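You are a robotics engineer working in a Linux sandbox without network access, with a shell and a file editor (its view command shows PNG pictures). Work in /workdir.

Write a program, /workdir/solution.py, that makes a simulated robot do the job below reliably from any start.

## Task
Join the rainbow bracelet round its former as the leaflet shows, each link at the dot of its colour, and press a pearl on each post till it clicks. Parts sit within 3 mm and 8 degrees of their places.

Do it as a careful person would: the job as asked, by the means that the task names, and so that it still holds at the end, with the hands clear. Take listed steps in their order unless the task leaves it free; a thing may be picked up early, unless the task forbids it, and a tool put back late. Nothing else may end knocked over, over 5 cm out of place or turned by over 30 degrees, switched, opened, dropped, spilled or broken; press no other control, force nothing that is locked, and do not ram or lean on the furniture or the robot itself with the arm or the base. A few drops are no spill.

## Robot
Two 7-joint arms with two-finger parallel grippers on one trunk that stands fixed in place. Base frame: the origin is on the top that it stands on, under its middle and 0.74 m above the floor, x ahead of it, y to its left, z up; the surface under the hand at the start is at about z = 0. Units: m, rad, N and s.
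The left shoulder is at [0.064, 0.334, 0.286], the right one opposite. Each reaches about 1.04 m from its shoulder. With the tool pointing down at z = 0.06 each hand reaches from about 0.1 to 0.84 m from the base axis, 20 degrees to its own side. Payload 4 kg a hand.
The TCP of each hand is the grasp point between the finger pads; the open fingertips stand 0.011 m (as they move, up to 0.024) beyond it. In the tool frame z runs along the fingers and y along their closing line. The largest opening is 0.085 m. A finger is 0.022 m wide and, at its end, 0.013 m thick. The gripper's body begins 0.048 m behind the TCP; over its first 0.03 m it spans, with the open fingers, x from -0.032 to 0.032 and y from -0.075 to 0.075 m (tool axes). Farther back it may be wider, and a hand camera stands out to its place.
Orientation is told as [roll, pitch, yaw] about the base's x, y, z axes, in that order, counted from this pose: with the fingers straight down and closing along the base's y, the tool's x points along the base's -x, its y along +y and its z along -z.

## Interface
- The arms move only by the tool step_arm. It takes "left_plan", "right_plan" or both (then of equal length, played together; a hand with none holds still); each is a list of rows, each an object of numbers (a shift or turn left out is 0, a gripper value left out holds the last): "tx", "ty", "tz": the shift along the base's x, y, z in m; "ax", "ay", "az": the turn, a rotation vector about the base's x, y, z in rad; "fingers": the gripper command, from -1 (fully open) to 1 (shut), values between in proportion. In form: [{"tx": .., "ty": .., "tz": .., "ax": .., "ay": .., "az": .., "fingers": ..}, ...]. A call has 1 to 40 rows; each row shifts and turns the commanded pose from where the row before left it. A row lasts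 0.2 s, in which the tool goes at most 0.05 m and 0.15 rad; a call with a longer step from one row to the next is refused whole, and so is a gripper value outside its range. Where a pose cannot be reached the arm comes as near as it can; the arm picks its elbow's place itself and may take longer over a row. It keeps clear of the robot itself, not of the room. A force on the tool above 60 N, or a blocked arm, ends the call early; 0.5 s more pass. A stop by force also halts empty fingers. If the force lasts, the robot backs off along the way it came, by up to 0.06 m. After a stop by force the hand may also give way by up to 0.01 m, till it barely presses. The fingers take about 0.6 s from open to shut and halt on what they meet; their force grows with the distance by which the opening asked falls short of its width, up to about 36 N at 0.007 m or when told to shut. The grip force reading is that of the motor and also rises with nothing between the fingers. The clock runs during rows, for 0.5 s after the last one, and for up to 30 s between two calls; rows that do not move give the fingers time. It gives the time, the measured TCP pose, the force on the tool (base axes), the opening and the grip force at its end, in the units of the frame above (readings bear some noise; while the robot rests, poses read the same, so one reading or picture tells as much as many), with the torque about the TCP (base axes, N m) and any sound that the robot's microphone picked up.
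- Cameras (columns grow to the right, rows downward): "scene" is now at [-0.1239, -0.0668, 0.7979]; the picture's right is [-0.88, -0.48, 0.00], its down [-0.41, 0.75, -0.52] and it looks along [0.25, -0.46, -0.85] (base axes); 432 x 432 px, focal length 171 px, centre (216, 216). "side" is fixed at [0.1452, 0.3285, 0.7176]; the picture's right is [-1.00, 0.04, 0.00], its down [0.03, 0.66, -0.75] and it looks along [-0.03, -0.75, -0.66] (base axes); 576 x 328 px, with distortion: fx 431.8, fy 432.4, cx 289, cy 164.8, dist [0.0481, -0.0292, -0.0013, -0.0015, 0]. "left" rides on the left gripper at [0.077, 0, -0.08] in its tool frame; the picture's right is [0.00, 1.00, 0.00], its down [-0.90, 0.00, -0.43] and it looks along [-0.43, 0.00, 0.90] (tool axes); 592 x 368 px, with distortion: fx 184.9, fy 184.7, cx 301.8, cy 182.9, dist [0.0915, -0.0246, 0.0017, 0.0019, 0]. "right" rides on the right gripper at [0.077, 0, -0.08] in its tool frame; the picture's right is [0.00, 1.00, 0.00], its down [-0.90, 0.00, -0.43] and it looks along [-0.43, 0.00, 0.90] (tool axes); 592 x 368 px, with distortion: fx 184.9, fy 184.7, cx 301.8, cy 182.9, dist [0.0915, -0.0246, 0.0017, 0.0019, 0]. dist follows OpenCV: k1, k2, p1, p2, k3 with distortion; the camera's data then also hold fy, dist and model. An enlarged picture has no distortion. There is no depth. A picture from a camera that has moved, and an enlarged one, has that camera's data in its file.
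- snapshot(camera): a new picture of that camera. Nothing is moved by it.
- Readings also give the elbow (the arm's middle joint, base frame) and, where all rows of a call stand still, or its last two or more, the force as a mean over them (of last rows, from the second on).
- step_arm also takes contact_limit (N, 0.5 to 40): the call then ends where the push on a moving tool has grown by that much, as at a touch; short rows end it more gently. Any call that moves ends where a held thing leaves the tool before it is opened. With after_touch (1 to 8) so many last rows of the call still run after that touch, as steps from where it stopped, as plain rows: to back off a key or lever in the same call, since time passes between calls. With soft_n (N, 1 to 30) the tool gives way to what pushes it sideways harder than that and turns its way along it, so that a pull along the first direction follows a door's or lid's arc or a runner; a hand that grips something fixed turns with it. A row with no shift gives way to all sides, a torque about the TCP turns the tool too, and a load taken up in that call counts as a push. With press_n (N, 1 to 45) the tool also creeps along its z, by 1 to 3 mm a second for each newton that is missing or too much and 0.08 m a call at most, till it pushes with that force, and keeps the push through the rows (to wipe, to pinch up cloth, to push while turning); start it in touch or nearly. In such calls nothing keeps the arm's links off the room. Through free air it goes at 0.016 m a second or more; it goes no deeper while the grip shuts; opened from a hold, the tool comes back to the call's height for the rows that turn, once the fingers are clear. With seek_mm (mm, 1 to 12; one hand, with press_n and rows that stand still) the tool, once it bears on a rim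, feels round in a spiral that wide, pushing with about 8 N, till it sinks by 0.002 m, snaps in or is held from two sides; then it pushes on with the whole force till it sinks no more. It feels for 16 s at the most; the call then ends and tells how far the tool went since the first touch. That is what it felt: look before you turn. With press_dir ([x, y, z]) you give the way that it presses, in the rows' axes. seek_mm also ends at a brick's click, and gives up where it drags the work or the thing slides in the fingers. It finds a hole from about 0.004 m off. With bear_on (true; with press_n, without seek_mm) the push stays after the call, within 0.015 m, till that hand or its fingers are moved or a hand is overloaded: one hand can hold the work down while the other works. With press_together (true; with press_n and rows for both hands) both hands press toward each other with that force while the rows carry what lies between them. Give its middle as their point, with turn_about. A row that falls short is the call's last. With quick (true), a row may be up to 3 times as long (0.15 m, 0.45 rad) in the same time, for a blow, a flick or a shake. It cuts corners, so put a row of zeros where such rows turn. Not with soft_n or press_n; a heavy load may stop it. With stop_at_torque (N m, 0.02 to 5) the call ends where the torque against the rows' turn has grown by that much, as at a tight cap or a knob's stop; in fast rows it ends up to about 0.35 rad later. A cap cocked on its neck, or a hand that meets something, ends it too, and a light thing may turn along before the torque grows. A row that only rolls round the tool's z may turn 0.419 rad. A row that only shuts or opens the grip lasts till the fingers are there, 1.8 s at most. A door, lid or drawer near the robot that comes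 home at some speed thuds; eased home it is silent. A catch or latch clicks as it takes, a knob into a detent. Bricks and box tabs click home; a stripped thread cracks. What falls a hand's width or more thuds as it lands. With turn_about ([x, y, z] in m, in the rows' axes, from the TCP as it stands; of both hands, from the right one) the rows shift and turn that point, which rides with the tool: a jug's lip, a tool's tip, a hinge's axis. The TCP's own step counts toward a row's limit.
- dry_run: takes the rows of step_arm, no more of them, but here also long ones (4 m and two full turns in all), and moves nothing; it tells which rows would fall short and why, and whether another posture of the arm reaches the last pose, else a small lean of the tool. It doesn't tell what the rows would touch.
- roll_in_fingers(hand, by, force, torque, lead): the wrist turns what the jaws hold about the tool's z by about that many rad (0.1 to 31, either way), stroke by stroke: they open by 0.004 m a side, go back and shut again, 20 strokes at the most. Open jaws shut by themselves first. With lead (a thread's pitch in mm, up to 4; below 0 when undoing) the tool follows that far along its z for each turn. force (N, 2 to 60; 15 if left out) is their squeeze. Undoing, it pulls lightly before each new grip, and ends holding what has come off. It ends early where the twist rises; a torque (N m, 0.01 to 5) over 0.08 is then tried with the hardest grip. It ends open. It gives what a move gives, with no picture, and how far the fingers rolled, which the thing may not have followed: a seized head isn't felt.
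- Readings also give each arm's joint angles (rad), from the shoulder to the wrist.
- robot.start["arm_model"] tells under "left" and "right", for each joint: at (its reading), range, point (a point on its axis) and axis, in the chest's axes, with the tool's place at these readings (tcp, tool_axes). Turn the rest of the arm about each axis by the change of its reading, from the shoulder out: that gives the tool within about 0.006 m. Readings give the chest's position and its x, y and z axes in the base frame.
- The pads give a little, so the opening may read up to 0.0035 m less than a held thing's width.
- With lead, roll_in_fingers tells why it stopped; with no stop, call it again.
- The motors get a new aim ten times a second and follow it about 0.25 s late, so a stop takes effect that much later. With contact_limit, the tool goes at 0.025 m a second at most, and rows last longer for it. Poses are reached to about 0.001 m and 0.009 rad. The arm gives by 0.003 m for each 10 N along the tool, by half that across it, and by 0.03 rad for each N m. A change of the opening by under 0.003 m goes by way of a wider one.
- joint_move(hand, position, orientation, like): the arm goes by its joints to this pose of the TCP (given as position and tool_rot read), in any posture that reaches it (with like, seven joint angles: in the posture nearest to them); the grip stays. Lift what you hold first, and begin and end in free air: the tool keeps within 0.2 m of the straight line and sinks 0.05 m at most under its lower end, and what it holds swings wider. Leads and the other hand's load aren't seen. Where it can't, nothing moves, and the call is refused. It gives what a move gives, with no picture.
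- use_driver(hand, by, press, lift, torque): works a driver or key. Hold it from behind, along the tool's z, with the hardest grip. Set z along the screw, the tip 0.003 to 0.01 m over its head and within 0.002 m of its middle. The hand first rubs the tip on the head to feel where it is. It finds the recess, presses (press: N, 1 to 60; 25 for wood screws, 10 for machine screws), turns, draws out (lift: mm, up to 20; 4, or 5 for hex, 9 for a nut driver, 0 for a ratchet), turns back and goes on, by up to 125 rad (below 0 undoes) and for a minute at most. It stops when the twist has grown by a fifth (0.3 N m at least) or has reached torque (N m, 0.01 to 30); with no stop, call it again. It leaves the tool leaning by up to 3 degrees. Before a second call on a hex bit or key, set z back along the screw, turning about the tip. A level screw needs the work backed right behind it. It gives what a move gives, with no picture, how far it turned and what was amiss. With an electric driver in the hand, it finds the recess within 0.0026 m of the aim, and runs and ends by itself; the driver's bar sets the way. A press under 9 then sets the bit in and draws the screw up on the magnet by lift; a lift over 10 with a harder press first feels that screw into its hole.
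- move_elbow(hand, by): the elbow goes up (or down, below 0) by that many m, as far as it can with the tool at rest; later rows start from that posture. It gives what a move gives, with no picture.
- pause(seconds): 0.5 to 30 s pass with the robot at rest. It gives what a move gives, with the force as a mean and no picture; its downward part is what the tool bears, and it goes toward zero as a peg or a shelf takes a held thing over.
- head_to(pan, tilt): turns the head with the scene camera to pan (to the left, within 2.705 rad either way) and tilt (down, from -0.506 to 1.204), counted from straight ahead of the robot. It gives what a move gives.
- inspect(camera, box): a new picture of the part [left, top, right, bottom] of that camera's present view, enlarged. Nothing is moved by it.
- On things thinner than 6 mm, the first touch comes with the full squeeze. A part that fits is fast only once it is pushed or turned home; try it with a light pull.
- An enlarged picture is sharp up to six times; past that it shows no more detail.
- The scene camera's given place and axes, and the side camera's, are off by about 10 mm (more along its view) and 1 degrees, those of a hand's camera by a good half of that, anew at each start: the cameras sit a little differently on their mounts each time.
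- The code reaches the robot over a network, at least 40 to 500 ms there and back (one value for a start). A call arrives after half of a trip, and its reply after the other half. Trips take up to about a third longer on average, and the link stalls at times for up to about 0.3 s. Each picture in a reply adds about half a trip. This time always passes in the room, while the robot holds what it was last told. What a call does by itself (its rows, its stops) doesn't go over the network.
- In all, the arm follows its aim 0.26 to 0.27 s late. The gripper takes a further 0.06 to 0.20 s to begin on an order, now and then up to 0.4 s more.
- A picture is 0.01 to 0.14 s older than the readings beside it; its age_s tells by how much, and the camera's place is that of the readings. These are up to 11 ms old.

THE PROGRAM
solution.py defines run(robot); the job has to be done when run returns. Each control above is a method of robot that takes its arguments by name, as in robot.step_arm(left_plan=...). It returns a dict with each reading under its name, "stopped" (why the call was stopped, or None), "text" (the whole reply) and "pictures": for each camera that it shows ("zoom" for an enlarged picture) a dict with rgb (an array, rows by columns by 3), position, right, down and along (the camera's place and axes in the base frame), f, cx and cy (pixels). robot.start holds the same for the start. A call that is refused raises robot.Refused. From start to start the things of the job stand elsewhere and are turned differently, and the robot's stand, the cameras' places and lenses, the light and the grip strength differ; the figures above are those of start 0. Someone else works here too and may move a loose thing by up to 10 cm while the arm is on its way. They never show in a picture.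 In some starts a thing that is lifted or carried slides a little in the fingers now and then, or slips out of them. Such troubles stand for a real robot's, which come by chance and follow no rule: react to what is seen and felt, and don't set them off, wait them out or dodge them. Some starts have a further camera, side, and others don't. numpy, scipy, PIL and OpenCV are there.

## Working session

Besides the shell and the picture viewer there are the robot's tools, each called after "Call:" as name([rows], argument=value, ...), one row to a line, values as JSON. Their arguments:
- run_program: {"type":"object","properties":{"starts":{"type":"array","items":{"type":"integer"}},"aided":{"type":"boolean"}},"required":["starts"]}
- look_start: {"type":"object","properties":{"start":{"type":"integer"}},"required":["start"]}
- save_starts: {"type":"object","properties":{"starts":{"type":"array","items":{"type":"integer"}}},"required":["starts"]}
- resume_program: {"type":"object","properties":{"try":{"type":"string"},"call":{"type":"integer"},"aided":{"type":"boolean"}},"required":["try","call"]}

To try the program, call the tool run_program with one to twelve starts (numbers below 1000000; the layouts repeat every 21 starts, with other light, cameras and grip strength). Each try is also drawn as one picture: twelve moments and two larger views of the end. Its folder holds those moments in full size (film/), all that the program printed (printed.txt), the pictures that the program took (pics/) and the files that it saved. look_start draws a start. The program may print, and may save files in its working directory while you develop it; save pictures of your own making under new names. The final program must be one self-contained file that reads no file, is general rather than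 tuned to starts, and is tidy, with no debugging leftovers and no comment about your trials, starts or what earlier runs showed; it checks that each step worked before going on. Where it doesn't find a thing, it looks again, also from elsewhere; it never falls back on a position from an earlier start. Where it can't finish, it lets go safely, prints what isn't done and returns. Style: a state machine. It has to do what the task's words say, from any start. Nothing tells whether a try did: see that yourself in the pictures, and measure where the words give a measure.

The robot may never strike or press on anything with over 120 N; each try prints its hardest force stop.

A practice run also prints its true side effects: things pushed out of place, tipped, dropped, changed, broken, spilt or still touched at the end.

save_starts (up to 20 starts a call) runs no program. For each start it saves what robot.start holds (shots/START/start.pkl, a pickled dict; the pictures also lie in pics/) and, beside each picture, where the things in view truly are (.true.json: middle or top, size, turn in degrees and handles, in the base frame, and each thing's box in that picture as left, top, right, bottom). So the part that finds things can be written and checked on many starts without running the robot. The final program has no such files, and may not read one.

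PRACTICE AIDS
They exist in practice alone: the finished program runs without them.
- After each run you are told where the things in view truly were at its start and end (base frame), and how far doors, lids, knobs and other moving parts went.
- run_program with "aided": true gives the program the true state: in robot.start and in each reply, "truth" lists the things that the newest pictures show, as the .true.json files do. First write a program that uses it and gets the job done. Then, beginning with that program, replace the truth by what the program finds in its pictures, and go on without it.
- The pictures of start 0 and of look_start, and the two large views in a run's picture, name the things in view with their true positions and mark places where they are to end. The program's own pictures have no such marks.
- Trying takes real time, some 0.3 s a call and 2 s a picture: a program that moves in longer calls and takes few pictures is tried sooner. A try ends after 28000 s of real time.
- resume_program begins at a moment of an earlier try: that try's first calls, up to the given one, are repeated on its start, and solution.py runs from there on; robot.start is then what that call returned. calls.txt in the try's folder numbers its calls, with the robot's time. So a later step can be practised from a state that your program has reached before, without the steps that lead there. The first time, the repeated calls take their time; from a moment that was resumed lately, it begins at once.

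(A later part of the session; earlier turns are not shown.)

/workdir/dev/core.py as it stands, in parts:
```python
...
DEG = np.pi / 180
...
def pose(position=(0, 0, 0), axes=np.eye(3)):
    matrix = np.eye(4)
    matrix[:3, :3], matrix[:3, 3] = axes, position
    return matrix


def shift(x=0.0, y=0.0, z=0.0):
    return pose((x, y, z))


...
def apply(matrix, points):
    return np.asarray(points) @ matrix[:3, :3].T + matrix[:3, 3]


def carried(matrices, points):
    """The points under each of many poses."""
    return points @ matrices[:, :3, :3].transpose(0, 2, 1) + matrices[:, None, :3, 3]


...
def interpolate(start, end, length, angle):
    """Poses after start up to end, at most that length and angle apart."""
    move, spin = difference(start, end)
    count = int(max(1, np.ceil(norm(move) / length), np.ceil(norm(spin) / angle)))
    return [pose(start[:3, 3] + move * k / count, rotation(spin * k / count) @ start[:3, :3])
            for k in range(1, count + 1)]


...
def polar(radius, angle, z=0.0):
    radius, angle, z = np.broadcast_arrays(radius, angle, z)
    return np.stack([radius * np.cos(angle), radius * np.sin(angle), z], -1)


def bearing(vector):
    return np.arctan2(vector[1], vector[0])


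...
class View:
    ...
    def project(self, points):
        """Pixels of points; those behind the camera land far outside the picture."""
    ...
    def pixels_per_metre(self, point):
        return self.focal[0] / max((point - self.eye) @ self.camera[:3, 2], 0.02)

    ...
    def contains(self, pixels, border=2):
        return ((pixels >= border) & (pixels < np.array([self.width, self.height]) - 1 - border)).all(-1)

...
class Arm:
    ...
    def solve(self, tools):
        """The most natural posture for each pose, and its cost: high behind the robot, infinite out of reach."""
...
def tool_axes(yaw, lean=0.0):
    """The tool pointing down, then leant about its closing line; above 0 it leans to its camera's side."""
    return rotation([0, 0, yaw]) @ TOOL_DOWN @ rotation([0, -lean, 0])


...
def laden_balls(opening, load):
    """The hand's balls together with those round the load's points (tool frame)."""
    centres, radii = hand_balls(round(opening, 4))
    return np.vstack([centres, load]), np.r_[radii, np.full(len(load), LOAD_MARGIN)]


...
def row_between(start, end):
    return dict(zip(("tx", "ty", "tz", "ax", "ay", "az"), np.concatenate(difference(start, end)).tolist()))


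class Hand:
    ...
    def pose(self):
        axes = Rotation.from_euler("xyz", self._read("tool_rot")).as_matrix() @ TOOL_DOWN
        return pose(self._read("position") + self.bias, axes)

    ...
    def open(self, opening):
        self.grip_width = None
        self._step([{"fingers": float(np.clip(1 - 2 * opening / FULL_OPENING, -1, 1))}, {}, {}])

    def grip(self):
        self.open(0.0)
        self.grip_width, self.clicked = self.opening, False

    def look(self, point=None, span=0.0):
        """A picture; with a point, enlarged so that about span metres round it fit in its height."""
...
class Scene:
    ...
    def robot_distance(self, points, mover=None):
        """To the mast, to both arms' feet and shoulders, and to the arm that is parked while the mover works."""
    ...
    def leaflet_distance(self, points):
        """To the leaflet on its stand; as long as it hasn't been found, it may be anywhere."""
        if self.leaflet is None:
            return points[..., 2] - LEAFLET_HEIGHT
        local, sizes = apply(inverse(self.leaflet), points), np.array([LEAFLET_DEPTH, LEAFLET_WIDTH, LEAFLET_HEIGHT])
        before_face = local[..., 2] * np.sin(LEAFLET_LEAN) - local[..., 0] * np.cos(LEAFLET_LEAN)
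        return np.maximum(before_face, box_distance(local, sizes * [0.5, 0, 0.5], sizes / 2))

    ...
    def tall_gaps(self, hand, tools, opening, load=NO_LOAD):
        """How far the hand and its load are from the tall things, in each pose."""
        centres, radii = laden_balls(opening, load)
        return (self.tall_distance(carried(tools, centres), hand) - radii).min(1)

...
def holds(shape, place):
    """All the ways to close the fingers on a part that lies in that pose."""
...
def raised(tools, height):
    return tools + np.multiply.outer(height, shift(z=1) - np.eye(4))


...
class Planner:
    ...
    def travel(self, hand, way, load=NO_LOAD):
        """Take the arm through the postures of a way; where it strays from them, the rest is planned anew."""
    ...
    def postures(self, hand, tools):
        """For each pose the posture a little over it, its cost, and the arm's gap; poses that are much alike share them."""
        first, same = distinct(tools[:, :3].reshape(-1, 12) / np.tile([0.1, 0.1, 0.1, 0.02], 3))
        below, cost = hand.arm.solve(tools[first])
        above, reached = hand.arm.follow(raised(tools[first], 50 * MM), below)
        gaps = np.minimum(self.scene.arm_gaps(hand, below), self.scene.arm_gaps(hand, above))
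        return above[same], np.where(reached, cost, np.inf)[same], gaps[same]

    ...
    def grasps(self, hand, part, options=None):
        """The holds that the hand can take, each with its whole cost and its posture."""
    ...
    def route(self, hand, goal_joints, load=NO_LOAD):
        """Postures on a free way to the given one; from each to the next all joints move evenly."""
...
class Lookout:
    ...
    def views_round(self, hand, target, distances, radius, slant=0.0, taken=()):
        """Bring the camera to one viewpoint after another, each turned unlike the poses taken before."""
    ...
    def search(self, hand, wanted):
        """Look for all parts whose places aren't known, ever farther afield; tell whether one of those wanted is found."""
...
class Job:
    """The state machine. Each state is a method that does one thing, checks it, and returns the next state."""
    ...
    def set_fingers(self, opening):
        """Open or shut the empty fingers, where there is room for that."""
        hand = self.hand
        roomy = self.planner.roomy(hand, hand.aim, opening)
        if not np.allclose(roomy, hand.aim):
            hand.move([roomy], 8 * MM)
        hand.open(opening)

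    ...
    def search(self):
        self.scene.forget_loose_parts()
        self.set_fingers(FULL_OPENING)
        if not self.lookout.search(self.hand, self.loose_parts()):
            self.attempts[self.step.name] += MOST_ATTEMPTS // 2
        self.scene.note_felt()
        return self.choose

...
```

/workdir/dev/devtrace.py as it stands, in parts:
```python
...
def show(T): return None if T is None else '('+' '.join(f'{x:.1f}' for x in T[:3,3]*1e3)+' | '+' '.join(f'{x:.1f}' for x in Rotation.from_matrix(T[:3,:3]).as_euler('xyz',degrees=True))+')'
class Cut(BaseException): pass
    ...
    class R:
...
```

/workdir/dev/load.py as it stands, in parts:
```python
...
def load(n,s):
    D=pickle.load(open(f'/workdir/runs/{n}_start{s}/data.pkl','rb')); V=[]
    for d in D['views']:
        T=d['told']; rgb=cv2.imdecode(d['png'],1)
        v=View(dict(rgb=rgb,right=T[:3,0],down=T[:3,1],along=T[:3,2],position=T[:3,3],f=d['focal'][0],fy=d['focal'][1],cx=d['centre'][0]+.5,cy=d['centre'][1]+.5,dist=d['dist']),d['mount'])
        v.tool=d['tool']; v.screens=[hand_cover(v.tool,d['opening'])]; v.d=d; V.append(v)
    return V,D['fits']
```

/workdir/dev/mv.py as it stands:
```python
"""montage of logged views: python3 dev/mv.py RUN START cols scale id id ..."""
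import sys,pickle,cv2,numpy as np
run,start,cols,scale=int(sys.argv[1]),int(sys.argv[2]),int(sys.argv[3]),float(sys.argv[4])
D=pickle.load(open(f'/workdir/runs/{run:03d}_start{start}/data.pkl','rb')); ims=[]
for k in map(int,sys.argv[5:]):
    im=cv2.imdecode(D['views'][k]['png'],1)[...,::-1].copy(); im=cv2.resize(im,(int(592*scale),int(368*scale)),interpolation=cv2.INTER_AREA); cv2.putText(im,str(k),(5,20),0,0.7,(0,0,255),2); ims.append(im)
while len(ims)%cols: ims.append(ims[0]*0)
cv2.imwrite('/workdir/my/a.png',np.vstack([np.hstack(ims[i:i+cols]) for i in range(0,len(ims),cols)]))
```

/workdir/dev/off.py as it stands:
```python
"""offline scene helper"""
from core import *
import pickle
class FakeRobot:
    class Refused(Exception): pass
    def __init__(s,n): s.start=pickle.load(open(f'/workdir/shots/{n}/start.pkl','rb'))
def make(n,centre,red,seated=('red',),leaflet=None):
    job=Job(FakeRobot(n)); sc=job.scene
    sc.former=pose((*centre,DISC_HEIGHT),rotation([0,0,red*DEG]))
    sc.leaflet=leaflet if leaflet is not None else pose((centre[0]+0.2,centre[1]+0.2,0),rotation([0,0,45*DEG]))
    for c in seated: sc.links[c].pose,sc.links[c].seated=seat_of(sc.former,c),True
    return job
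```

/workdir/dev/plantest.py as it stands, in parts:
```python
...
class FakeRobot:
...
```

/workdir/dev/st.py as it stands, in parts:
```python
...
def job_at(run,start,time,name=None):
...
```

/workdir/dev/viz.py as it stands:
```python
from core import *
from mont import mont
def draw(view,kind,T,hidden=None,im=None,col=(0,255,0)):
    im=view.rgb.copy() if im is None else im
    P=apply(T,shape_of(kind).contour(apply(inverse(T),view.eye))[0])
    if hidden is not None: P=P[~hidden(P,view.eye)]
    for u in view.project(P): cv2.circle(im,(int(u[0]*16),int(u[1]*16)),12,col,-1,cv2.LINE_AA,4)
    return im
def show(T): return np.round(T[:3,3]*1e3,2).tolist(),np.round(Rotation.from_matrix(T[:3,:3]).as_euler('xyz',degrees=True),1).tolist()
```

```bash
cd /workdir; awk '$1>520 && $1<680' runs/038_start80/log.txt | cut -c1-200; grep -A3 REFUSED runs/038_start80/log.txt | cut -c1-600; grep leaflet runs/038_start80/log.txt
```

```text
 520.1 c273   feel 14.0 reached False off [ 0.3 -0.5 13.1] [ 0.1  0.1 -0. ] F [ 0.  -0.8  1.1] open 12.7
 520.1 c273 RELEASE r pearl 1
 523.8 c275 INSPECT r pearl 1
 524.9 c277   ring re 0.8/0.1 or 1.5/-0.2 ye 0.3/0.2 gr 0.9/-0.1 bl 0.7/0.0 pu 0.7/0.3 pe 0.4/0.0 pe 0.3/0.0 pe 0.6/0.1 pe 0.1/0.1 pe 0.4/0.0 [69] 0.80 0.83 0.80 0.59 0.61 0.64 0.85 0.70 0.68 0.83 0.7
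 524.9 c277 CHOOSE r pearl 1
 524.9 c277   no plan 2.7s
 524.9 c277 EXAMINE r pearl 2
 553.3 c290   examine pearl [103. -32.  11.] (103.4 -32.0 5.3 | 0.0 0.0 131.3) tilt 0 best 0.94 v72  [] 6.6s
 553.3 c290 CHOOSE r pearl 2
 553.3 c290   no plan 2.8s
 553.3 c290 PUSH r pearl 2
 553.3 c290   sweep right (117.4 -9.9 36.9 | 180.0 -20.0 180.0) [ -0. -42.   0.] cost 5.1 2.8s
 576.8 c294   feel 4.0 reached True off [-0.7  0.1  0.2] [-0.2 -0.   0.1] F [-0.2 -0.4 -0.8] open 0.0
 581.0 c295   feel 4.0 reached True off [ 0.2  0.4 -0.1] [-0.1 -0.1  0. ] F [ 1.1  0.1 -0.6] open 0.0
 583.5 c296 EXAMINE r pearl 2
 598.8 c307   examine pearl [104. -74.  11.] (102.0 -35.4 5.2 | 0.0 0.1 -85.0) tilt 0 best 0.96 v75  [] 6.4s
 598.8 c307 CHOOSE r pearl 2
 598.8 c307   no plan 2.4s
 598.8 c307 PUSH r pearl 2
 598.8 c307   sweep right (116.0 -13.2 36.8 | 180.0 -20.0 180.0) [ -0. -42.   0.] cost 5.9 2.3s
 622.5 c311   feel 4.0 reached True off [-0.6 -0.5  0.6] [-0.   0.2  0.2] F [ 0.  -0.5  0.4] open 0.1
 625.9 c312   feel 4.0 reached False off [ 0.3 15.   0.2] [0.1 0.1 0.3] F [ 0.6 -0.6  0.1] open 0.1
 628.3 c313 EXAMINE r pearl 2
 644.1 c324   examine pearl [102. -63.  11.] (101.8 -44.9 5.6 | 0.0 0.1 -73.9) tilt 0 best 0.96 v78  [] 5.9s
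 644.1 c324 CHOOSE r pearl 2
 644.1 c324   plan left seat w13 tilt 0 lean -60 drop 0 cost 4.21 1.4s
 644.1 c324 CHANGE_HANDS r pearl 2
 659.2 c329 TAKE_OVER l pearl 2
 659.2 c329 CHOOSE l pearl 2
 659.2 c329   plan left seat w13 tilt 0 lean -60 drop 0 cost 3.96 0.4s
 659.2 c329 APPROACH l pearl 2
  78.7 c51   REFUSED joint_move it found no way there; nothing moved
  78.7 c51      from [1.251, 1.393, 1.267, 0.038, -1.356, 1.873, -0.597] to [1.351, 1.075, 0.663, 0.758, -0.758, 1.315, -1.606] open 0.0135 (265.5 -324.2 95.6 | 179.9 9.4 -36.7) (315.6 -344.8 136.0 | 173.3 10.5 41.3)
  78.7 c51      dry 14 every row is in reach
  87.2 c54 ALIGN l blue link
  13.6 c10   leaflet (389.0 -134.9 0.0 | 0.0 0.0 56.8) 0.8s
  43.7 c27   leaflet (380.4 -131.7 0.0 | 0.0 0.0 56.5) 1.1s
```

View /workdir/runs/038_start80/film.png

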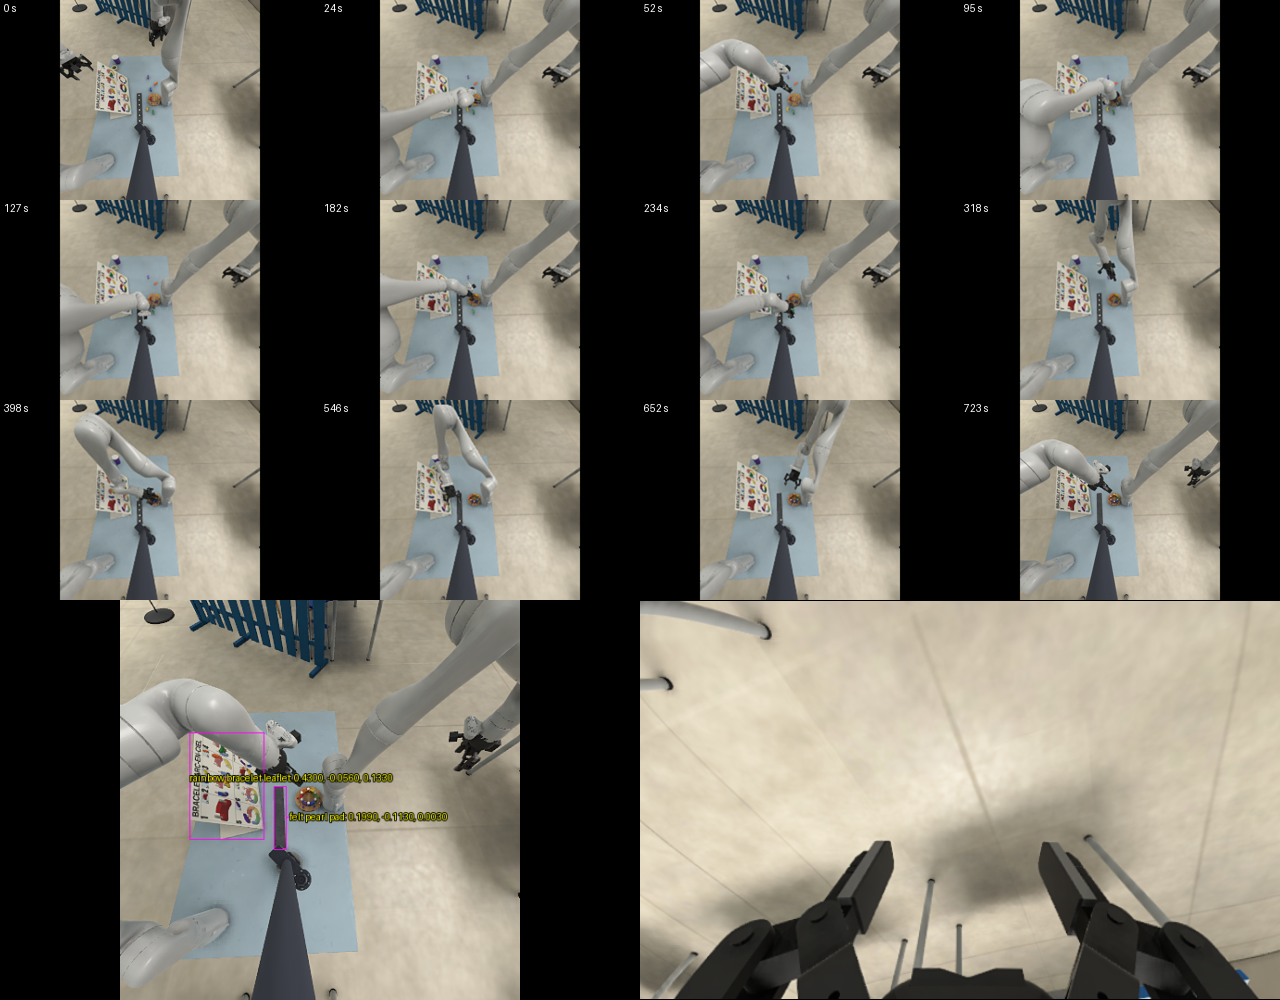

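```bash
cd /workdir; for f in runs/0*_start{17,38,59}/log.txt; do [ -f $f ] && { echo $f; grep -E "no plan|PUSH|DRAG|identify pearl \((9|10|11)[0-9]\.|plan (left|right).*w13|END" $f | tail -12 | cut -c1-130; }; done 2>/dev/null; echo; grep -l "no plan" runs/0{26,28,29,30,31,32,33,34,38}_*/log.txt; cat dev/st.py; cat dev/t59.py
```

```text
runs/035_start59/log.txt
1382.5 c677   plan left STAGE (-3.8 -148.9 1.6 | 0.0 -12.0 0.0) w13 tilt 12 lean 10 drop 4 cost 7.40 9.5s
1407.5 c682   plan left STAGE (-3.8 -148.9 1.6 | 0.0 -12.0 0.0) w13 tilt 12 lean 10 drop 4 cost 7.47 8.5s
1482.5 c712   plan left seat w13 tilt 0 lean -20 drop 0 cost 0.90 2.6s
1518.2 c730   no plan 4.0s
1538.2 c740   no plan 4.7s
1538.2 c740 DRAG l pearl 2
1614.2 c768   no plan 2.4s
1614.2 c768 DRAG l pearl 2
1690.6 c797   plan left STAGE (116.2 -148.9 8.9 | 180.0 75.0 180.0) w13 tilt 105 lean -60 drop 0 cost 10.01 7.1s
1753.2 c822   plan left STAGE (116.2 -148.9 2.4 | 0.0 22.0 0.0) w13 tilt 22 lean -50 drop 0 cost 6.78 7.6s
1815.4 c847   plan left seat w13 tilt 0 lean -20 drop 0 cost 1.02 4.0s
1874.0 c873 END

runs/026_start33/log.txt
runs/028_start24/log.txt
runs/028_start33/log.txt
runs/030_start49/log.txt
runs/031_start47/log.txt
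runs/031_start51/log.txt
runs/031_start52/log.txt
runs/031_start53/log.txt
runs/034_start125/log.txt
runs/038_start80/log.txt
"""rebuild a Job from a logged state"""
from off import *
from devtrace import show
def job_at(run,start,time,name=None):
    D=pickle.load(open(f'/workdir/runs/{run}_start{start}/data.pkl','rb'))
    st=[s for s in D['states'] if s['time']>=time-.06 and (name is None or s['name']==name)][0]
    job=Job(FakeRobot(start%21)); sc=job.scene; sc.former,sc.leaflet,sc.felt=st['former'],st['leaflet'],st.get('felt')
    for p,(k,T,se,cl) in zip(sc.parts,st['parts']): p.pose,p.seated,p.clicked=T,se,cl
    sc.bare_table=[s['bare'] for s in D['states'] if s['bare'] is not None and s['time']<=st['time']][-1]
    job.hands.sort(key=lambda h:h.side!=st['side'])
    for h in job.hands: h.readings[h.side+'_joint angles']=st['joints'][h.side]; h.readings[h.side+'_opening']=st['opening'][h.side]
    job.step=st['step'] and Step(*st['step']); job.part=st['part'] is not None and sc.parts[st['part']]
    return job
from st import *
job=job_at('037',79,237.7); sc=job.scene; P=job.planner; p=sc.links['blue']
p.pose=resting(POST_LINK,pose((.0413,-.2604,.0101),Rotation.from_euler('xyz',[-84.9,89.6,-1.3],degrees=True).as_matrix()),0); p.examined=True
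t=P.rescue(job.hands,sc.links['green']);print(t and (t.hand.side,t.cost,show(t.hold.tool),t.hold.grip.width))
sc.links['green'].pose=None
t=P.choose(job.hands,[p],job.seats()) or P.rescue(job.hands,p); print(t and (t.hand.side,t.cost,show(t.hold.tool),t.hold.grip.width))
job=job_at('037',73,1128.9,'choose'); sc=job.scene; P=job.planner; p=job.part
print(show(p.pose),np.round(np.array(sc.free_spots(p))*1e3).tolist(),show(sc.leaflet))
for h in job.hands:
    G=P.grasps(h,p); R=P.rightings(h,p)
    print(h.side,len(G),Counter(round(np.arcsin(g.tool[2,0])/DEG) for g in G),Counter(round(tilt(g.pose)/DEG) for g in R))
    for a in (90,105,180):
        t=P.transfer(h,p,G,[g for g in R if round(tilt(g.pose)/DEG)==a]); print('  ',a,t and round(t.cost,1))grep: runs/032_*/log.txt: No such file or directory
```

```bash
cd /workdir; python3 dev/mv.py 038 80 3 0.7 70 71 72 76 77 78; cat dev/off.py; grep -E "pearl \(10[0-9]\.|again \(10[0-9]\." -B3 -A3 runs/035_start59/log.txt | cut -c1-150 | head -40
```

```text
"""offline scene helper"""
from core import *
import pickle
class FakeRobot:
    class Refused(Exception): pass
    def __init__(s,n): s.start=pickle.load(open(f'/workdir/shots/{n}/start.pkl','rb'))
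def make(n,centre,red,seated=('red',),leaflet=None):
    job=Job(FakeRobot(n)); sc=job.scene
    sc.former=pose((*centre,DISC_HEIGHT),rotation([0,0,red*DEG]))
    sc.leaflet=leaflet if leaflet is not None else pose((centre[0]+0.2,centre[1]+0.2,0),rotation([0,0,45*DEG]))
    for c in seated: sc.links[c].pose,sc.links[c].seated=seat_of(sc.former,c),True
    return job
  61.0 c42   identify pearl (256.2 -161.8 5.4 | 0.0 -0.0 0.0) True v16 [0.99] [('pe', [0.256, -0.161, 0.011], 0)]
  61.0 c43   identify pearl (141.5 -64.7 5.4 | 0.0 0.0 0.0) True v17 [0.98] [('pe', [0.141, -0.064, 0.011], 0)]
  61.0 c44   identify pearl (167.2 -214.8 12.7 | 0.0 -0.0 0.0) False v18 [0.20] []
  61.0 c45   identify pearl (101.0 -287.2 12.7 | 0.0 -0.0 0.0) False v19 [0.30] []
  61.0 c46   identify pearl (190.7 -259.0 12.7 | 0.0 -0.0 0.0) False v20 [0.68] []
  73.9 c50   identify pearl (102.9 -32.7 5.4 | 0.0 0.0 -0.0) True v22 [0.98] [('pe', [0.103, -0.032, 0.011], 0)]
  73.9 c50 CHOOSE l blue link
  73.9 c50   plan right seat w14 tilt 0 lean 40 drop 0 cost 2.89 1.8s
  73.9 c50 CHANGE_HANDS l blue link
--
 201.4 c113   identify pearl (218.1 -129.4 5.6 | 0.0 -0.0 0.0) True v38 [0.99] [('pe', [0.218, -0.129, 0.011], 0)]
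 201.4 c114   identify pearl (179.9 -97.2 5.6 | 0.0 -0.0 -0.0) True v39 [0.98] [('pe', [0.18, -0.097, 0.011], 0)]
 201.4 c115   identify pearl (141.7 -65.0 5.6 | 0.0 0.0 -0.0) True v40 [0.98] [('pe', [0.141, -0.064, 0.011], 0)]
 201.4 c116   identify pearl (103.5 -32.8 5.6 | 0.0 0.0 -0.0) True v41 [0.98] [('pe', [0.103, -0.032, 0.011], 0)]
 201.4 c117   identify pearl (294.8 -194.0 5.6 | 0.0 -0.0 -0.0) True v42 [0.99] [('pe', [0.294, -0.194, 0.011], 0)]
 201.4 c118   identify pearl (256.5 -161.8 5.6 | 0.0 -0.0 -0.0) True v43 [0.98] [('pe', [0.256, -0.161, 0.011], 0)]
 217.8 c123   identify blue (284.3 -315.0 3.1 | 101.8 -85.9 -11.5) False v45 [0.27 0.27 0.27 0.35 0.80 0.69 0.33 0.31] [('br', [0.284, -0.328, 0.008],
--
 359.8 c186   identify pearl (179.7 -97.2 5.6 | 0.0 -0.0 0.0) True v66 [0.98] [('pe', [0.18, -0.097, 0.011], 0)]
 359.8 c187   identify pearl (141.5 -64.9 5.6 | 0.0 0.0 -0.0) True v67 [0.98] [('pe', [0.141, -0.064, 0.011], 0)]
 359.8 c188   identify pearl (256.2 -161.7 5.6 | 0.0 -0.0 -0.0) True v68 [0.98] [('pe', [0.256, -0.161, 0.011], 0)]
 359.8 c189   identify pearl (103.3 -32.7 5.6 | 0.0 0.0 -0.0) True v69 [0.97] [('pe', [0.103, -0.032, 0.011], 0)]
 359.8 c190   identify pearl (294.4 -193.9 5.6 | 0.0 -0.0 0.0) True v70 [0.99] [('pe', [0.294, -0.194, 0.011], 0)]
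 375.1 c195   identify purple (385.6 -410.2 0.5 | 0.3 -0.1 51.9) True v72 [0.75 0.75] [('br', [0.386, -0.408, 0.011], 0)]
 375.1 c195 CHOOSE r blue link
--
 562.8 c276 SEARCH l green link
 569.1 c281   identify green (101.3 -153.4 2.9 | 98.4 -61.1 -42.9) False v87 [0.28 0.27 0.31 0.32 0.76 0.79 0.78 0.78] [('br', [0.096, -0.163, 0.008],
 569.1 c282   identify purple (385.3 -410.5 0.3 | 0.3 -0.1 51.8) True v88 [0.78 0.78] [('br', [0.386, -0.408, 0.011], 0)]
 569.1 c283   identify pearl (103.1 -33.0 5.4 | 0.0 -0.0 -0.0) True v89 [0.98] [('pe', [0.103, -0.032, 0.011], 0)]
 569.1 c284   identify pearl (217.7 -129.7 5.4 | 0.0 -0.0 -0.0) True v90 [0.99] [('pe', [0.218, -0.129, 0.011], 0)]
 569.1 c285   identify pearl (141.4 -65.2 5.4 | 0.0 0.0 -0.0) True v91 [0.98] [('pe', [0.141, -0.064, 0.011], 0)]
 569.1 c286   identify pearl (255.9 -161.9 5.4 | 0.0 -0.0 0.0) True v92 [0.99] [('pe', [0.256, -0.161, 0.011], 0)]
--
 612.2 c308 CHOOSE l green link
 612.2 c308   plan left STAGE (276.2 -268.9 11.2 | -150.0 90.0 0.0) w48 tilt 90 lean -20 drop 0 cost 7.41 5.5s
 612.2 c308 APPROACH l green link
 627.3 c312   again (102.6 -154.6 10.6 | -94.9 85.5 139.4) was (102.7 -155.1 10.5 | -94.8 85.5 139.5) v102 [0.77]
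 627.3 c312 PICK l green link
 631.5 c313   feel 4.0 reached True off [ 0.1 -0.1 -0.3] [ 0.1  0.  -0.1] F [-0.6  0.1 -0.8] open 56.3
```

View /workdir/my/a.png

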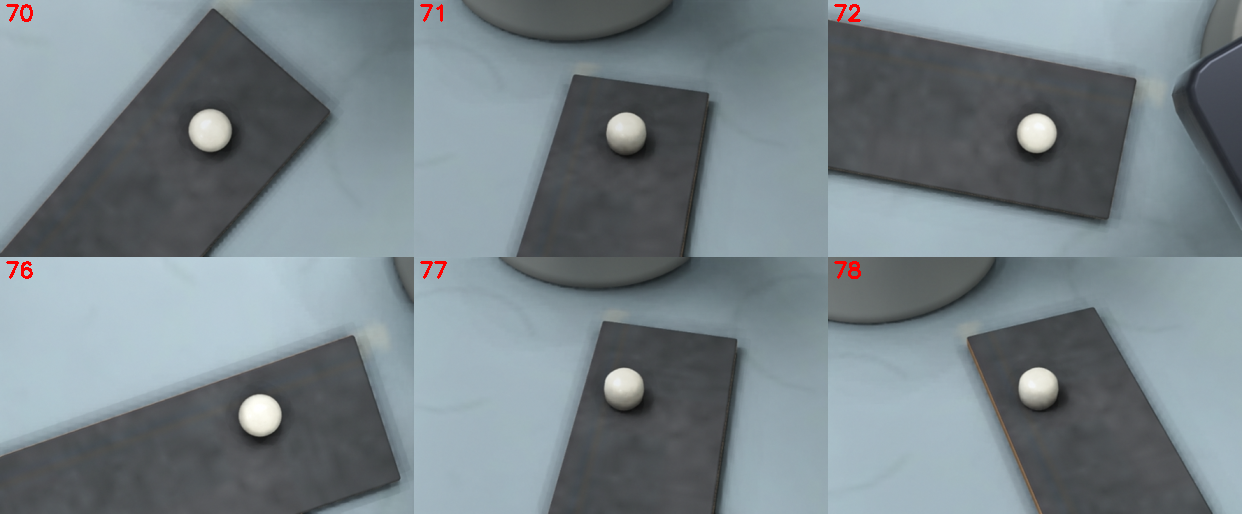

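```bash
cd /workdir/dev; cat > t62.py <<'E'
from st import *
job=job_at('038',80,553.3,'choose'); sc=job.scene; P=job.planner; p=job.part
print(show(p.pose),show(sc.leaflet),len(P.shunned))
H=list(holds(p.shape,p.pose)); T=np.array([h.tool for h in H]); w=H[0].grip.width
for h in job.hands:
    g=np.min([sc.tall_gaps(h,raised(T,z),w+m) for z in (0,.05) for m in (0,PLAY)],0)
    c,r=laden_balls(w+PLAY,NO_LOAD)
    gr=(sc.robot_distance(carried(T,c),h)-r).min(1); gl=(sc.leaflet_distance(carried(T,c))-8*MM-r).min(1)
    ok=np.argsort(-g)[:60]
    J,cost,arm=P.postures(h,T[ok])
    print(h.side,(g>.001).sum(),len(P.grasps(h,p)))
    seen=set()
    for k,j,cs,a in zip(ok,J,cost,arm):
        key=(round(bearing(T[k][:3,1])/DEG),round(np.arcsin(-T[k][2,0])/DEG))
        if key in seen: continue
        seen.add(key); print('  ',key,np.round(T[k][:3,2],2),f'gap {g[k]*1e3:.1f} robot {gr[k]*1e3:.1f} leaf {gl[k]*1e3:.1f} cost {cs:.1f} arm {a*1e3:.0f}')
E
python3 t62.py; grep -E "again \(10[0-9]\.[0-9] -3" -B6 -A6 ../runs/035_start59/log.txt | cut -c1-150; grep leaflet ../runs/035_start59/log.txt
```

```text
(103.4 -32.0 5.3 | 0.0 0.0 131.3) (380.4 -131.7 0.0 | 0.0 0.0 56.5) 0
right 0 0
   (71, -60) [-0.82  0.28 -0.5 ] gap -1.5 robot 0.7 leaf 0.6 cost 0.4 arm 13
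   (71, -50) [-0.73  0.25 -0.64] gap -3.4 robot -0.6 leaf 13.2 cost 0.6 arm 42
   (-109, 50) [-0.73  0.25 -0.64] gap -3.4 robot -0.6 leaf -1.0 cost 0.3 arm 42
   (71, -40) [-0.61  0.21 -0.77] gap -4.7 robot -1.1 leaf 22.3 cost 0.8 arm 69
   (-109, 40) [-0.61  0.21 -0.77] gap -4.7 robot -1.1 leaf 13.9 cost 0.6 arm 69
   (-109, 30) [-0.47  0.16 -0.87] gap -5.5 robot -0.8 leaf 28.3 cost 0.8 arm 69
   (71, -30) [-0.47  0.16 -0.87] gap -5.5 robot -0.8 leaf 30.1 cost 0.9 arm 69
   (-79, 20) [-0.34 -0.07 -0.94] gap -6.7 robot -6.7 leaf -3.4 cost 0.3 arm 69
   (101, -20) [-0.34 -0.07 -0.94] gap -6.7 robot -6.7 leaf 22.7 cost 0.3 arm 69
   (101, -30) [-0.49 -0.1  -0.87] gap -7.0 robot -3.5 leaf 7.9 cost 0.2 arm 29
   (71, -20) [-0.32  0.11 -0.94] gap -7.2 robot -7.2 leaf 36.7 cost 0.9 arm 69
   (-109, 20) [-0.32  0.11 -0.94] gap -7.2 robot -7.2 leaf 36.7 cost 0.9 arm 69
   (41, -60) [-0.57  0.65 -0.5 ] gap -8.9 robot -7.6 leaf 27.0 cost inf arm 69
   (-139, 60) [-0.57  0.65 -0.5 ] gap -8.9 robot -7.6 leaf 27.0 cost inf arm 69
left 0 0
   (71, -60) [-0.82  0.28 -0.5 ] gap -1.5 robot 0.7 leaf 0.6 cost 0.3 arm 13
   (71, -50) [-0.73  0.25 -0.64] gap -3.4 robot -0.6 leaf 13.2 cost 0.3 arm 42
   (-109, 50) [-0.73  0.25 -0.64] gap -3.4 robot -0.6 leaf -1.0 cost 0.1 arm 42
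   (71, -40) [-0.61  0.21 -0.77] gap -4.7 robot -1.1 leaf 22.3 cost 0.2 arm 69
   (-109, 40) [-0.61  0.21 -0.77] gap -4.7 robot -1.1 leaf 13.9 cost 0.1 arm 69
   (-109, 30) [-0.47  0.16 -0.87] gap -5.5 robot -0.8 leaf 28.3 cost 0.0 arm 69
   (71, -30) [-0.47  0.16 -0.87] gap -5.5 robot -0.8 leaf 30.1 cost 0.1 arm 69
   (-79, 20) [-0.34 -0.07 -0.94] gap -6.7 robot -6.7 leaf -3.4 cost 0.2 arm 69
   (101, -20) [-0.34 -0.07 -0.94] gap -6.7 robot -6.7 leaf 22.7 cost 0.2 arm 69
   (101, -30) [-0.49 -0.1  -0.87] gap -7.0 robot -3.5 leaf 7.9 cost 0.1 arm 29
   (71, -20) [-0.32  0.11 -0.94] gap -7.2 robot -7.2 leaf 36.7 cost 0.0 arm 69
   (-109, 20) [-0.32  0.11 -0.94] gap -7.2 robot -7.2 leaf 36.7 cost 0.0 arm 69
   (41, -60) [-0.57  0.65 -0.5 ] gap -8.9 robot -7.6 leaf 27.0 cost 0.9 arm 42
   (-139, 60) [-0.57  0.65 -0.5 ] gap -8.9 robot -7.6 leaf 27.0 cost 0.6 arm 61
  14.8 c12   leaflet (373.5 -144.8 0.0 | 0.0 0.0 56.0) 2.6s
  48.5 c29   leaflet (382.2 -138.7 0.0 | 0.0 0.0 57.7) 3.5s
```

```bash
cd /workdir/dev; cat load.py; cat > t63.py <<'E'
from load import *
import itertools,sys
out=[]
for run,s in (('038',80),('038',86),('038',88),('038',92),('038',87)):
    V,F=load(run,s)
    c=[]
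    for i,v in enumerate(V):
        P=np.array([[.07,0,.06],[0,0,.06]]); px=v.project(P)
        if v.contains(px,20).all(): c.append((v.pixels_per_metre(P[0]),i))
    for _,i in sorted(c)[::-1][:2]:
        v=V[i]; k=4; ctr=v.project(np.array([.04,0,.06])); im=cv2.resize(v.rgb,None,fx=k,fy=k,interpolation=cv2.INTER_CUBIC)
        C=np.array(list(itertools.product((-.083,.083),(-.035,.035),(.03,.106))))
        for a,b in itertools.combinations(range(8),2):
            if (C[a]!=C[b]).sum()==1:
                L=((v.project(np.linspace(C[a],C[b],12))+.5)*k).astype(np.int32); cv2.polylines(im,[L],False,(255,0,0),1)
        L=((v.project(polar(.057,np.linspace(0,6.3,40),.045))+.5)*k).astype(np.int32); cv2.polylines(im,[L],False,(0,255,0),1)
        x,y=(ctr*k).astype(int); im=cv2.copyMakeBorder(im,200,200,200,200,0)[y:y+400,x:x+400].copy(); cv2.putText(im,f'{s}/{i} {np.round(v.eye*1e3)}',(5,15),0,.5,(255,255,0)); out.append(im)
out=(out+[out[0]*0]*6)[:6]
cv2.imwrite('/workdir/my/a.png',np.vstack([np.hstack(out[:3]),np.hstack(out[3:])])[...,::-1])
E
python3 t63.py
```

```text
from viz import *
import pickle
def load(n,s):
    D=pickle.load(open(f'/workdir/runs/{n}_start{s}/data.pkl','rb')); V=[]
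    for d in D['views']:
        T=d['told']; rgb=cv2.imdecode(d['png'],1)
        v=View(dict(rgb=rgb,right=T[:3,0],down=T[:3,1],along=T[:3,2],position=T[:3,3],f=d['focal'][0],fy=d['focal'][1],cx=d['centre'][0]+.5,cy=d['centre'][1]+.5,dist=d['dist']),d['mount'])
        v.tool=d['tool']; v.screens=[hand_cover(v.tool,d['opening'])]; v.d=d; V.append(v)
    return V,D['fits']
```

View /workdir/my/a.png

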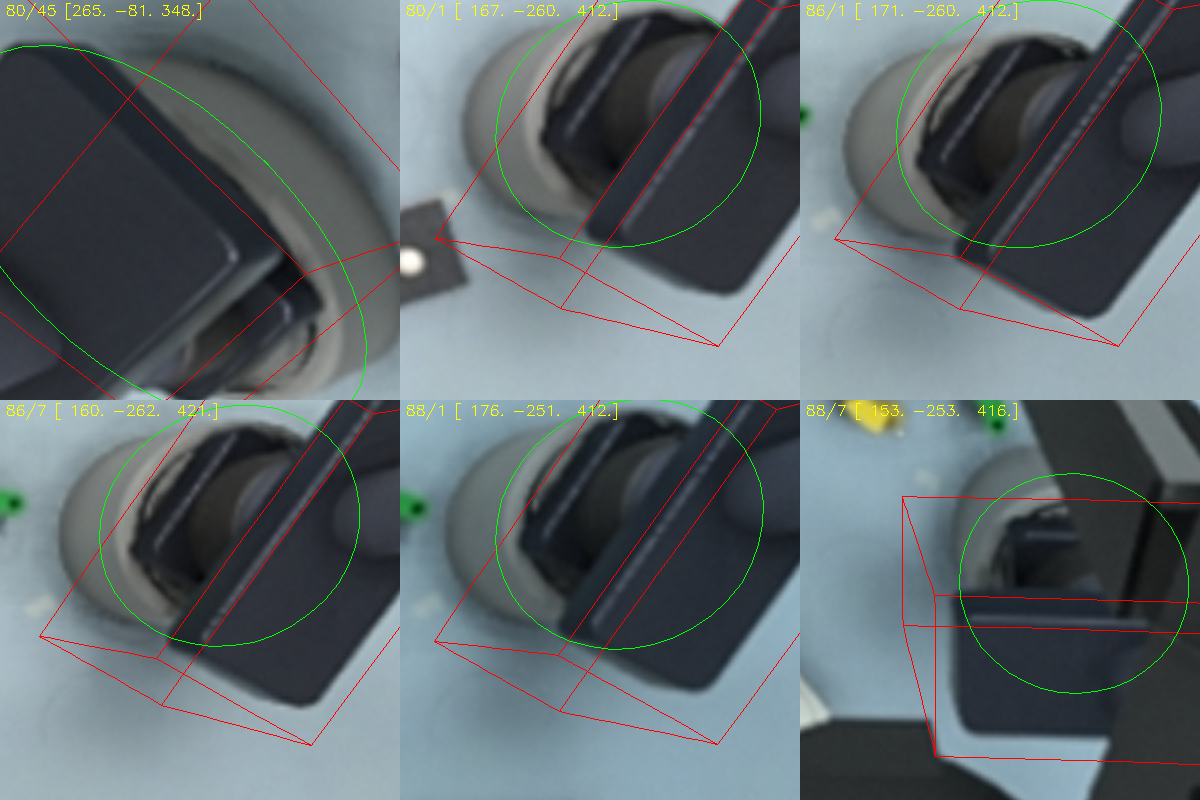

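```bash
cd /workdir/dev; cat > ko4.py <<'E'
"""probe the robot's keep-out round the mast, and photograph the mast's bracket"""
import sys,re,pickle; sys.path.insert(0,'/workdir/dev')
import core, devtrace
from core import *
def run(robot):
    def probe(s):
        h,P=s.hand,s.planner
        tgt=np.array([.06,0,.08]); 
        for _ in s.lookout.views_round(h,tgt,(.26,.26,.26),.02,45*DEG): h.look(tgt,.2)
        s.set_fingers(.0214); out=[]
        for yaw,lean in ((-19+180,-40),(180,-40),(-40+180,-40),(180,-20),(-19+180,-55)):
            A=tool_axes((yaw-180)*DEG,-lean*DEG); A=A if A[0,2]<0 else tool_axes((yaw-180)*DEG,lean*DEG)
            T=pose((.17,-.12,.16),A); q,c=h.arm.solve(T[None])
            try: P.travel(h,P.route(h,q[0]))
            except Hindered as e: print('no',e); continue
            for y,z in itertools.product((-.06,-.033,0),(.03,.06,.09,.12)):
                G=[pose((.16,y,z),A),pose((.04,y,z),A)]; S=[h.aim]+interpolate(h.aim,G[0],.03,.1); n=len(S)-1; S+=interpolate(G[0],G[1],.004,.1)
                t=robot.dry_run(left_plan=[row_between(a,b) for a,b in zip(S,S[1:])][:40])['text']
                out.append((S,n,t))
        pickle.dump(out,open('ko.pkl','wb')); print(out[1][2][:500]); raise devtrace.Cut
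    probe.__name__='choose'; Job.choose=probe
    devtrace.run(robot)
E
cat > ../solution.py <<'E'
import sys; sys.path.insert(0,'/workdir/dev')
import ko4
def run(robot): ko4.run(robot)
E
```

```text
(no output)
```

Call:
run_program(starts=[80])

```text
start 80: the program ran to its end; ended at 75 s after 95 calls; force stops 0; side effects: none; picture: runs/039_start80/film.png
truly, at the start (base frame, m): bracelet link middle [0.27, -0.406, 0.011], turned -6.0 degrees; bracelet link middle [0.131, -0.154, 0.015], turned 45.0 degrees; bracelet link middle [0.07, -0.17, 0.011], turned -119.0 degrees; bracelet link middle [0.26, -0.323, 0.015], turned 53.0 degrees; bracelet link middle [0.386, -0.408, 0.011], turned 52.0 degrees; pearl cap middle [0.103, -0.032, 0.011], turned -40.0 degrees; pearl cap middle [0.141, -0.064, 0.011], turned -40.0 degrees; pearl cap middle [0.18, -0.097, 0.011], turned -40.0 degrees; pearl cap middle [0.218, -0.129, 0.011], turned -40.0 degrees; pearl cap middle [0.256, -0.161, 0.011], turned -40.0 degrees; pearl cap middle [0.294, -0.194, 0.011], turned -40.0 degrees; rainbow bracelet leaflet middle [0.43, -0.056, 0.133], turned -33.0 degrees
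truly, at the end (base frame, m): bracelet link middle [0.27, -0.406, 0.011], turned -6.0 degrees; bracelet link middle [0.131, -0.154, 0.015], turned 45.0 degrees; bracelet link middle [0.07, -0.17, 0.011], turned -119.0 degrees; bracelet link middle [0.26, -0.323, 0.015], turned 53.0 degrees; bracelet link middle [0.386, -0.408, 0.011], turned 52.0 degrees; pearl cap middle [0.103, -0.032, 0.011], turned -40.0 degrees; pearl cap middle [0.141, -0.064, 0.011], turned -40.0 degrees; pearl cap middle [0.18, -0.097, 0.011], turned -40.0 degrees; pearl cap middle [0.218, -0.129, 0.011], turned -40.0 degrees; pearl cap middle [0.256, -0.161, 0.011], turned -40.0 degrees; pearl cap middle [0.294, -0.194, 0.011], turned -40.0 degrees; felt pearl pad middle [0.199, -0.113, 0.003], turned -40.0 degrees; starter link middle [0.179, -0.245, 0.027], turned 45.0 degrees; rainbow bracelet leaflet middle [0.43, -0.056, 0.133], turned -33.0 degrees
left hand would fall short: row 31, 32, 33, 34 (row 31: the arm would meet the robot's body; short by 0.004 m and 0.0 rad; no clear posture reaches the last pose from here)
CUT at limit
```

```bash
cd /workdir/dev; cat > t64.py <<'E'
from st import *
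import re
job=Job(FakeRobot(17)); sc=job.scene; h=job.hands[0]
O=pickle.load(open('/workdir/runs/039_start80/ko.pkl','rb')); c,r=laden_balls(.0214,NO_LOAD); R=[]
for S,n,t in O:
    m=re.search(r'row (\d+): ([^;]*); short by ([\d.]+)',t)
    if not m: print('free',np.round(S[min(40,len(S)-1)][:3,3]*1e3),round(1e3*(sc.robot_distance(apply(S[min(40,len(S)-1)],c),h)-r).min())); continue
    k=int(m.group(1)); T=shift(x=float(m.group(3)))@S[k]; R.append(T)
    g=sc.robot_distance(apply(T,c),h)-r; b=g.argmin()
    print(np.round(T[:3,2],2),np.round(T[:3,3]*1e3),m.group(2)[-12:],'k>n',k>n,'model gap',round(g.min()*1e3),np.round(apply(T,c[b])*1e3),round(r[b]*1e3))
pickle.dump(R,open('ko4.pkl','wb'))
E
python3 t64.py | awk 'NR%1==0' | cut -c1-110
cat > t65.py <<'E'
from load import *
import itertools
V,F=load('039',80); out=[]
for v in V[-3:]:
    k=2; im=cv2.resize(v.rgb,None,fx=k,fy=k,interpolation=cv2.INTER_CUBIC); im=(255*(im/255)**.6).astype(np.uint8)
    for lo,hi in (((-.08,-.03,.085),(.075,.03,.1)),):
        C=np.array(list(itertools.product(*zip(lo,hi))))
        for a,b in itertools.combinations(range(8),2):
            if (C[a]!=C[b]).sum()==1: cv2.polylines(im,[((v.project(np.linspace(C[a],C[b],12))+.5)*k).astype(np.int32)],False,(255,0,0),1)
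    for r,z in ((.055,0),(.055,.03)): cv2.polylines(im,[((v.project(polar(r,np.linspace(0,6.3,40),z))+.5)*k).astype(np.int32)],False,(0,255,0),1)
    cv2.putText(im,f'{np.round(v.eye*1e3)}',(305,25),0,.7,(255,255,0)); out.append(im[:,292:892])
cv2.imwrite('/workdir/my/a.png',cv2.resize(np.hstack(out),None,fx=.75,fy=.75,interpolation=cv2.INTER_AREA)[...,::-1])
E
python3 t65.py
```

```text
[-0.61  0.21 -0.77] [ 51. -60.  30.] robot's body k>n True model gap -24 [ 75. -24.  44.] 16
[-0.61  0.21 -0.77] [ 56. -60.  60.] robot's body k>n True model gap -19 [ 80. -24.  74.] 16
free [ 40. -60.  90.] -19
free [ 40. -60. 120.] -12
[-0.61  0.21 -0.77] [ 63. -33.  30.] robot's body k>n True model gap -25 [116. -51.  97.] 62
[-0.61  0.21 -0.77] [ 68. -33.  60.] robot's body k>n True model gap -37 [ 58. -12.  50.] 17
[-0.61  0.21 -0.77] [ 48. -33.  90.] robot's body k>n True model gap -41 [ 38. -12.  80.] 17
free [ 40. -33. 120.] -30
[-0.61  0.21 -0.77] [72.  0. 30.] robot's body k>n True model gap -22 [ 51. -11.  20.] 17
[-0.61  0.21 -0.77] [80.  0. 60.] robot's body k>n True model gap -37 [ 59. -11.  50.] 17
[-0.61  0.21 -0.77] [60.  0. 90.] robot's body k>n True model gap -41 [ 39. -11.  80.] 17
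[-0.61  0.21 -0.77] [ 44.   0. 120.] robot's body k>n True model gap -30 [ 23. -11. 110.] 17
[-0.64  0.   -0.77] [ 56. -60.  30.] robot's body k>n True model gap -30 [ 67. -18.  44.] 16
[-0.64  0.   -0.77] [ 60. -60.  60.] robot's body k>n True model gap -28 [ 71. -18.  74.] 16
free [ 40. -60.  90.] -19
free [ 40. -60. 120.] -9
[-0.64  0.   -0.77] [ 68. -33.  30.] robot's body k>n True model gap -21 [124. -33.  97.] 62
[-0.64  0.   -0.77] [ 75. -33.  60.] robot's body k>n True model gap -36 [ 59. -16.  50.] 17
[-0.64  0.   -0.77] [ 55. -33.  90.] robot's body k>n True model gap -36 [ 55. -10.  90.] 20
free [ 40. -33. 120.] -28
[-0.64  0.   -0.77] [68.  0. 30.] robot's body k>n True model gap -21 [124.   0.  97.] 62
[-0.64  0.   -0.77] [76.  0. 60.] robot's body k>n True model gap -35 [ 60. -17.  50.] 17
[-0.64  0.   -0.77] [56.  0. 90.] robot's body k>n True model gap -35 [ 49. -17.  72.] 17
free [ 40.   0. 120.] -25
free [ 40. -60.  30.] -21
[-0.49  0.41 -0.77] [ 48. -60.  60.] robot's body k>n True model gap -16 [ 84. -35.  74.] 16
free [ 40. -60.  90.] -16
free [ 40. -60. 120.] -13
[-0.49  0.41 -0.77] [ 64. -33.  30.] robot's body k>n True model gap -21 [107. -69.  97.] 62
[-0.49  0.41 -0.77] [ 72. -33.  60.] robot's body k>n True model gap -30 [ 71. -10.  50.] 17
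[-0.49  0.41 -0.77] [ 48. -33.  90.] robot's body k>n True model gap -43 [ 47. -10.  80.] 17
free [ 40. -33. 120.] -29
[-0.49  0.41 -0.77] [80.  0. 30.] robot's body k>n True model gap -22 [123. -36.  97.] 62
[-0.49  0.41 -0.77] [84.  0. 60.] robot's body k>n True model gap -37 [61. -3. 50.] 17
[-0.49  0.41 -0.77] [64.  0. 90.] robot's body k>n True model gap -44 [47. -8. 72.] 17
[-0.49  0.41 -0.77] [ 48.   0. 120.] robot's body k>n True model gap -37 [ 25.  -3. 110.] 17
[-0.34  0.   -0.94] [ 52. -60.  30.] robot's body k>n True model gap -36 [ 82. -60. 112.] 62
[-0.34  0.   -0.94] [ 56. -60.  60.] robot's body k>n True model gap -33 [ 62. -18.  77.] 16
free [ 40. -60.  90.] -18
free [ 40. -60. 120.] -11
[-0.34  0.   -0.94] [ 64. -33.  30.] robot's body k>n True model gap -50 [ 94. -33. 112.] 62
[-0.34  0.   -0.94] [ 72. -33.  60.] robot's body k>n True model gap -32 [ 60. -16.  45.] 17
[-0.34  0.   -0.94] [ 48. -33.  90.] robot's body k>n True model gap -36 [ 48. -10.  90.] 20
free [ 40. -33. 120.] -28
[-0.34  0.   -0.94] [64.  0. 30.] robot's body k>n True model gap -50 [ 94.   0. 112.] 62
[-0.34  0.   -0.94] [72.  0. 60.] robot's body k>n True model gap -32 [ 35.   0. 182.] 34
[-0.34  0.   -0.94] [51.  0. 90.] robot's body k>n True model gap -43 [ 14.   0. 212.] 34
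free [ 40.   0. 120.] -45
[-0.77  0.27 -0.57] [ 56. -60.  30.] robot's body k>n True model gap -17 [ 63. -38.  30.] 20
[-0.77  0.27 -0.57] [ 52. -60.  60.] robot's body k>n True model gap -20 [ 79. -25.  70.] 16
free [ 40. -60.  90.] -22
free [ 40. -60. 120.] -12
[-0.77  0.27 -0.57] [ 71. -33.  30.] robot's body k>n True model gap -20 [ 78. -11.  30.] 20
[-0.77  0.27 -0.57] [ 68. -33.  60.] robot's body k>n True model gap -41 [ 56. -11.  54.] 17
[-0.77  0.27 -0.57] [ 52. -33.  90.] robot's body k>n True model gap -39 [ 47. -13.  75.] 17
free [ 40. -33. 120.] -31
[-0.77  0.27 -0.57] [83.  0. 30.] robot's body k>n True model gap -20 [ 75. -21.  30.] 20
[-0.77  0.27 -0.57] [76.  0. 60.] robot's body k>n True model gap -41 [ 53. -10.  54.] 17
[-0.77  0.27 -0.57] [64.  0. 90.] robot's body k>n True model gap -40 [ 47. -12.  75.] 17
[-0.77  0.27 -0.57] [ 44.   0. 120.] robot's body k>n True model gap -30 [ 21. -10. 114.] 17Traceback (most recent call last):
  File "/workdir/dev/t65.py", line 12, in <module>
    cv2.imwrite('/workdir/my/a.png',cv2.resize(np.hstack(out),None,fx=.75,fy=.75,interpolation=cv2.INTER_AREA)[...,::-1])
                                               ~~~~~~~~~^^^^^
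    return _nx.concatenate(arrs, 1, dtype=dtype, casting=casting)
           ~~~~~~~~~~~~~~~^^^^^^^^^^^^^^^^^^^^^^^^^^^^^^^^^^^^^^^
ValueError: all the input array dimensions except for the concatenation axis must match exactly, but along dimension 0, the array at index 0 has size 746 and the array at index 2 has size 736
```

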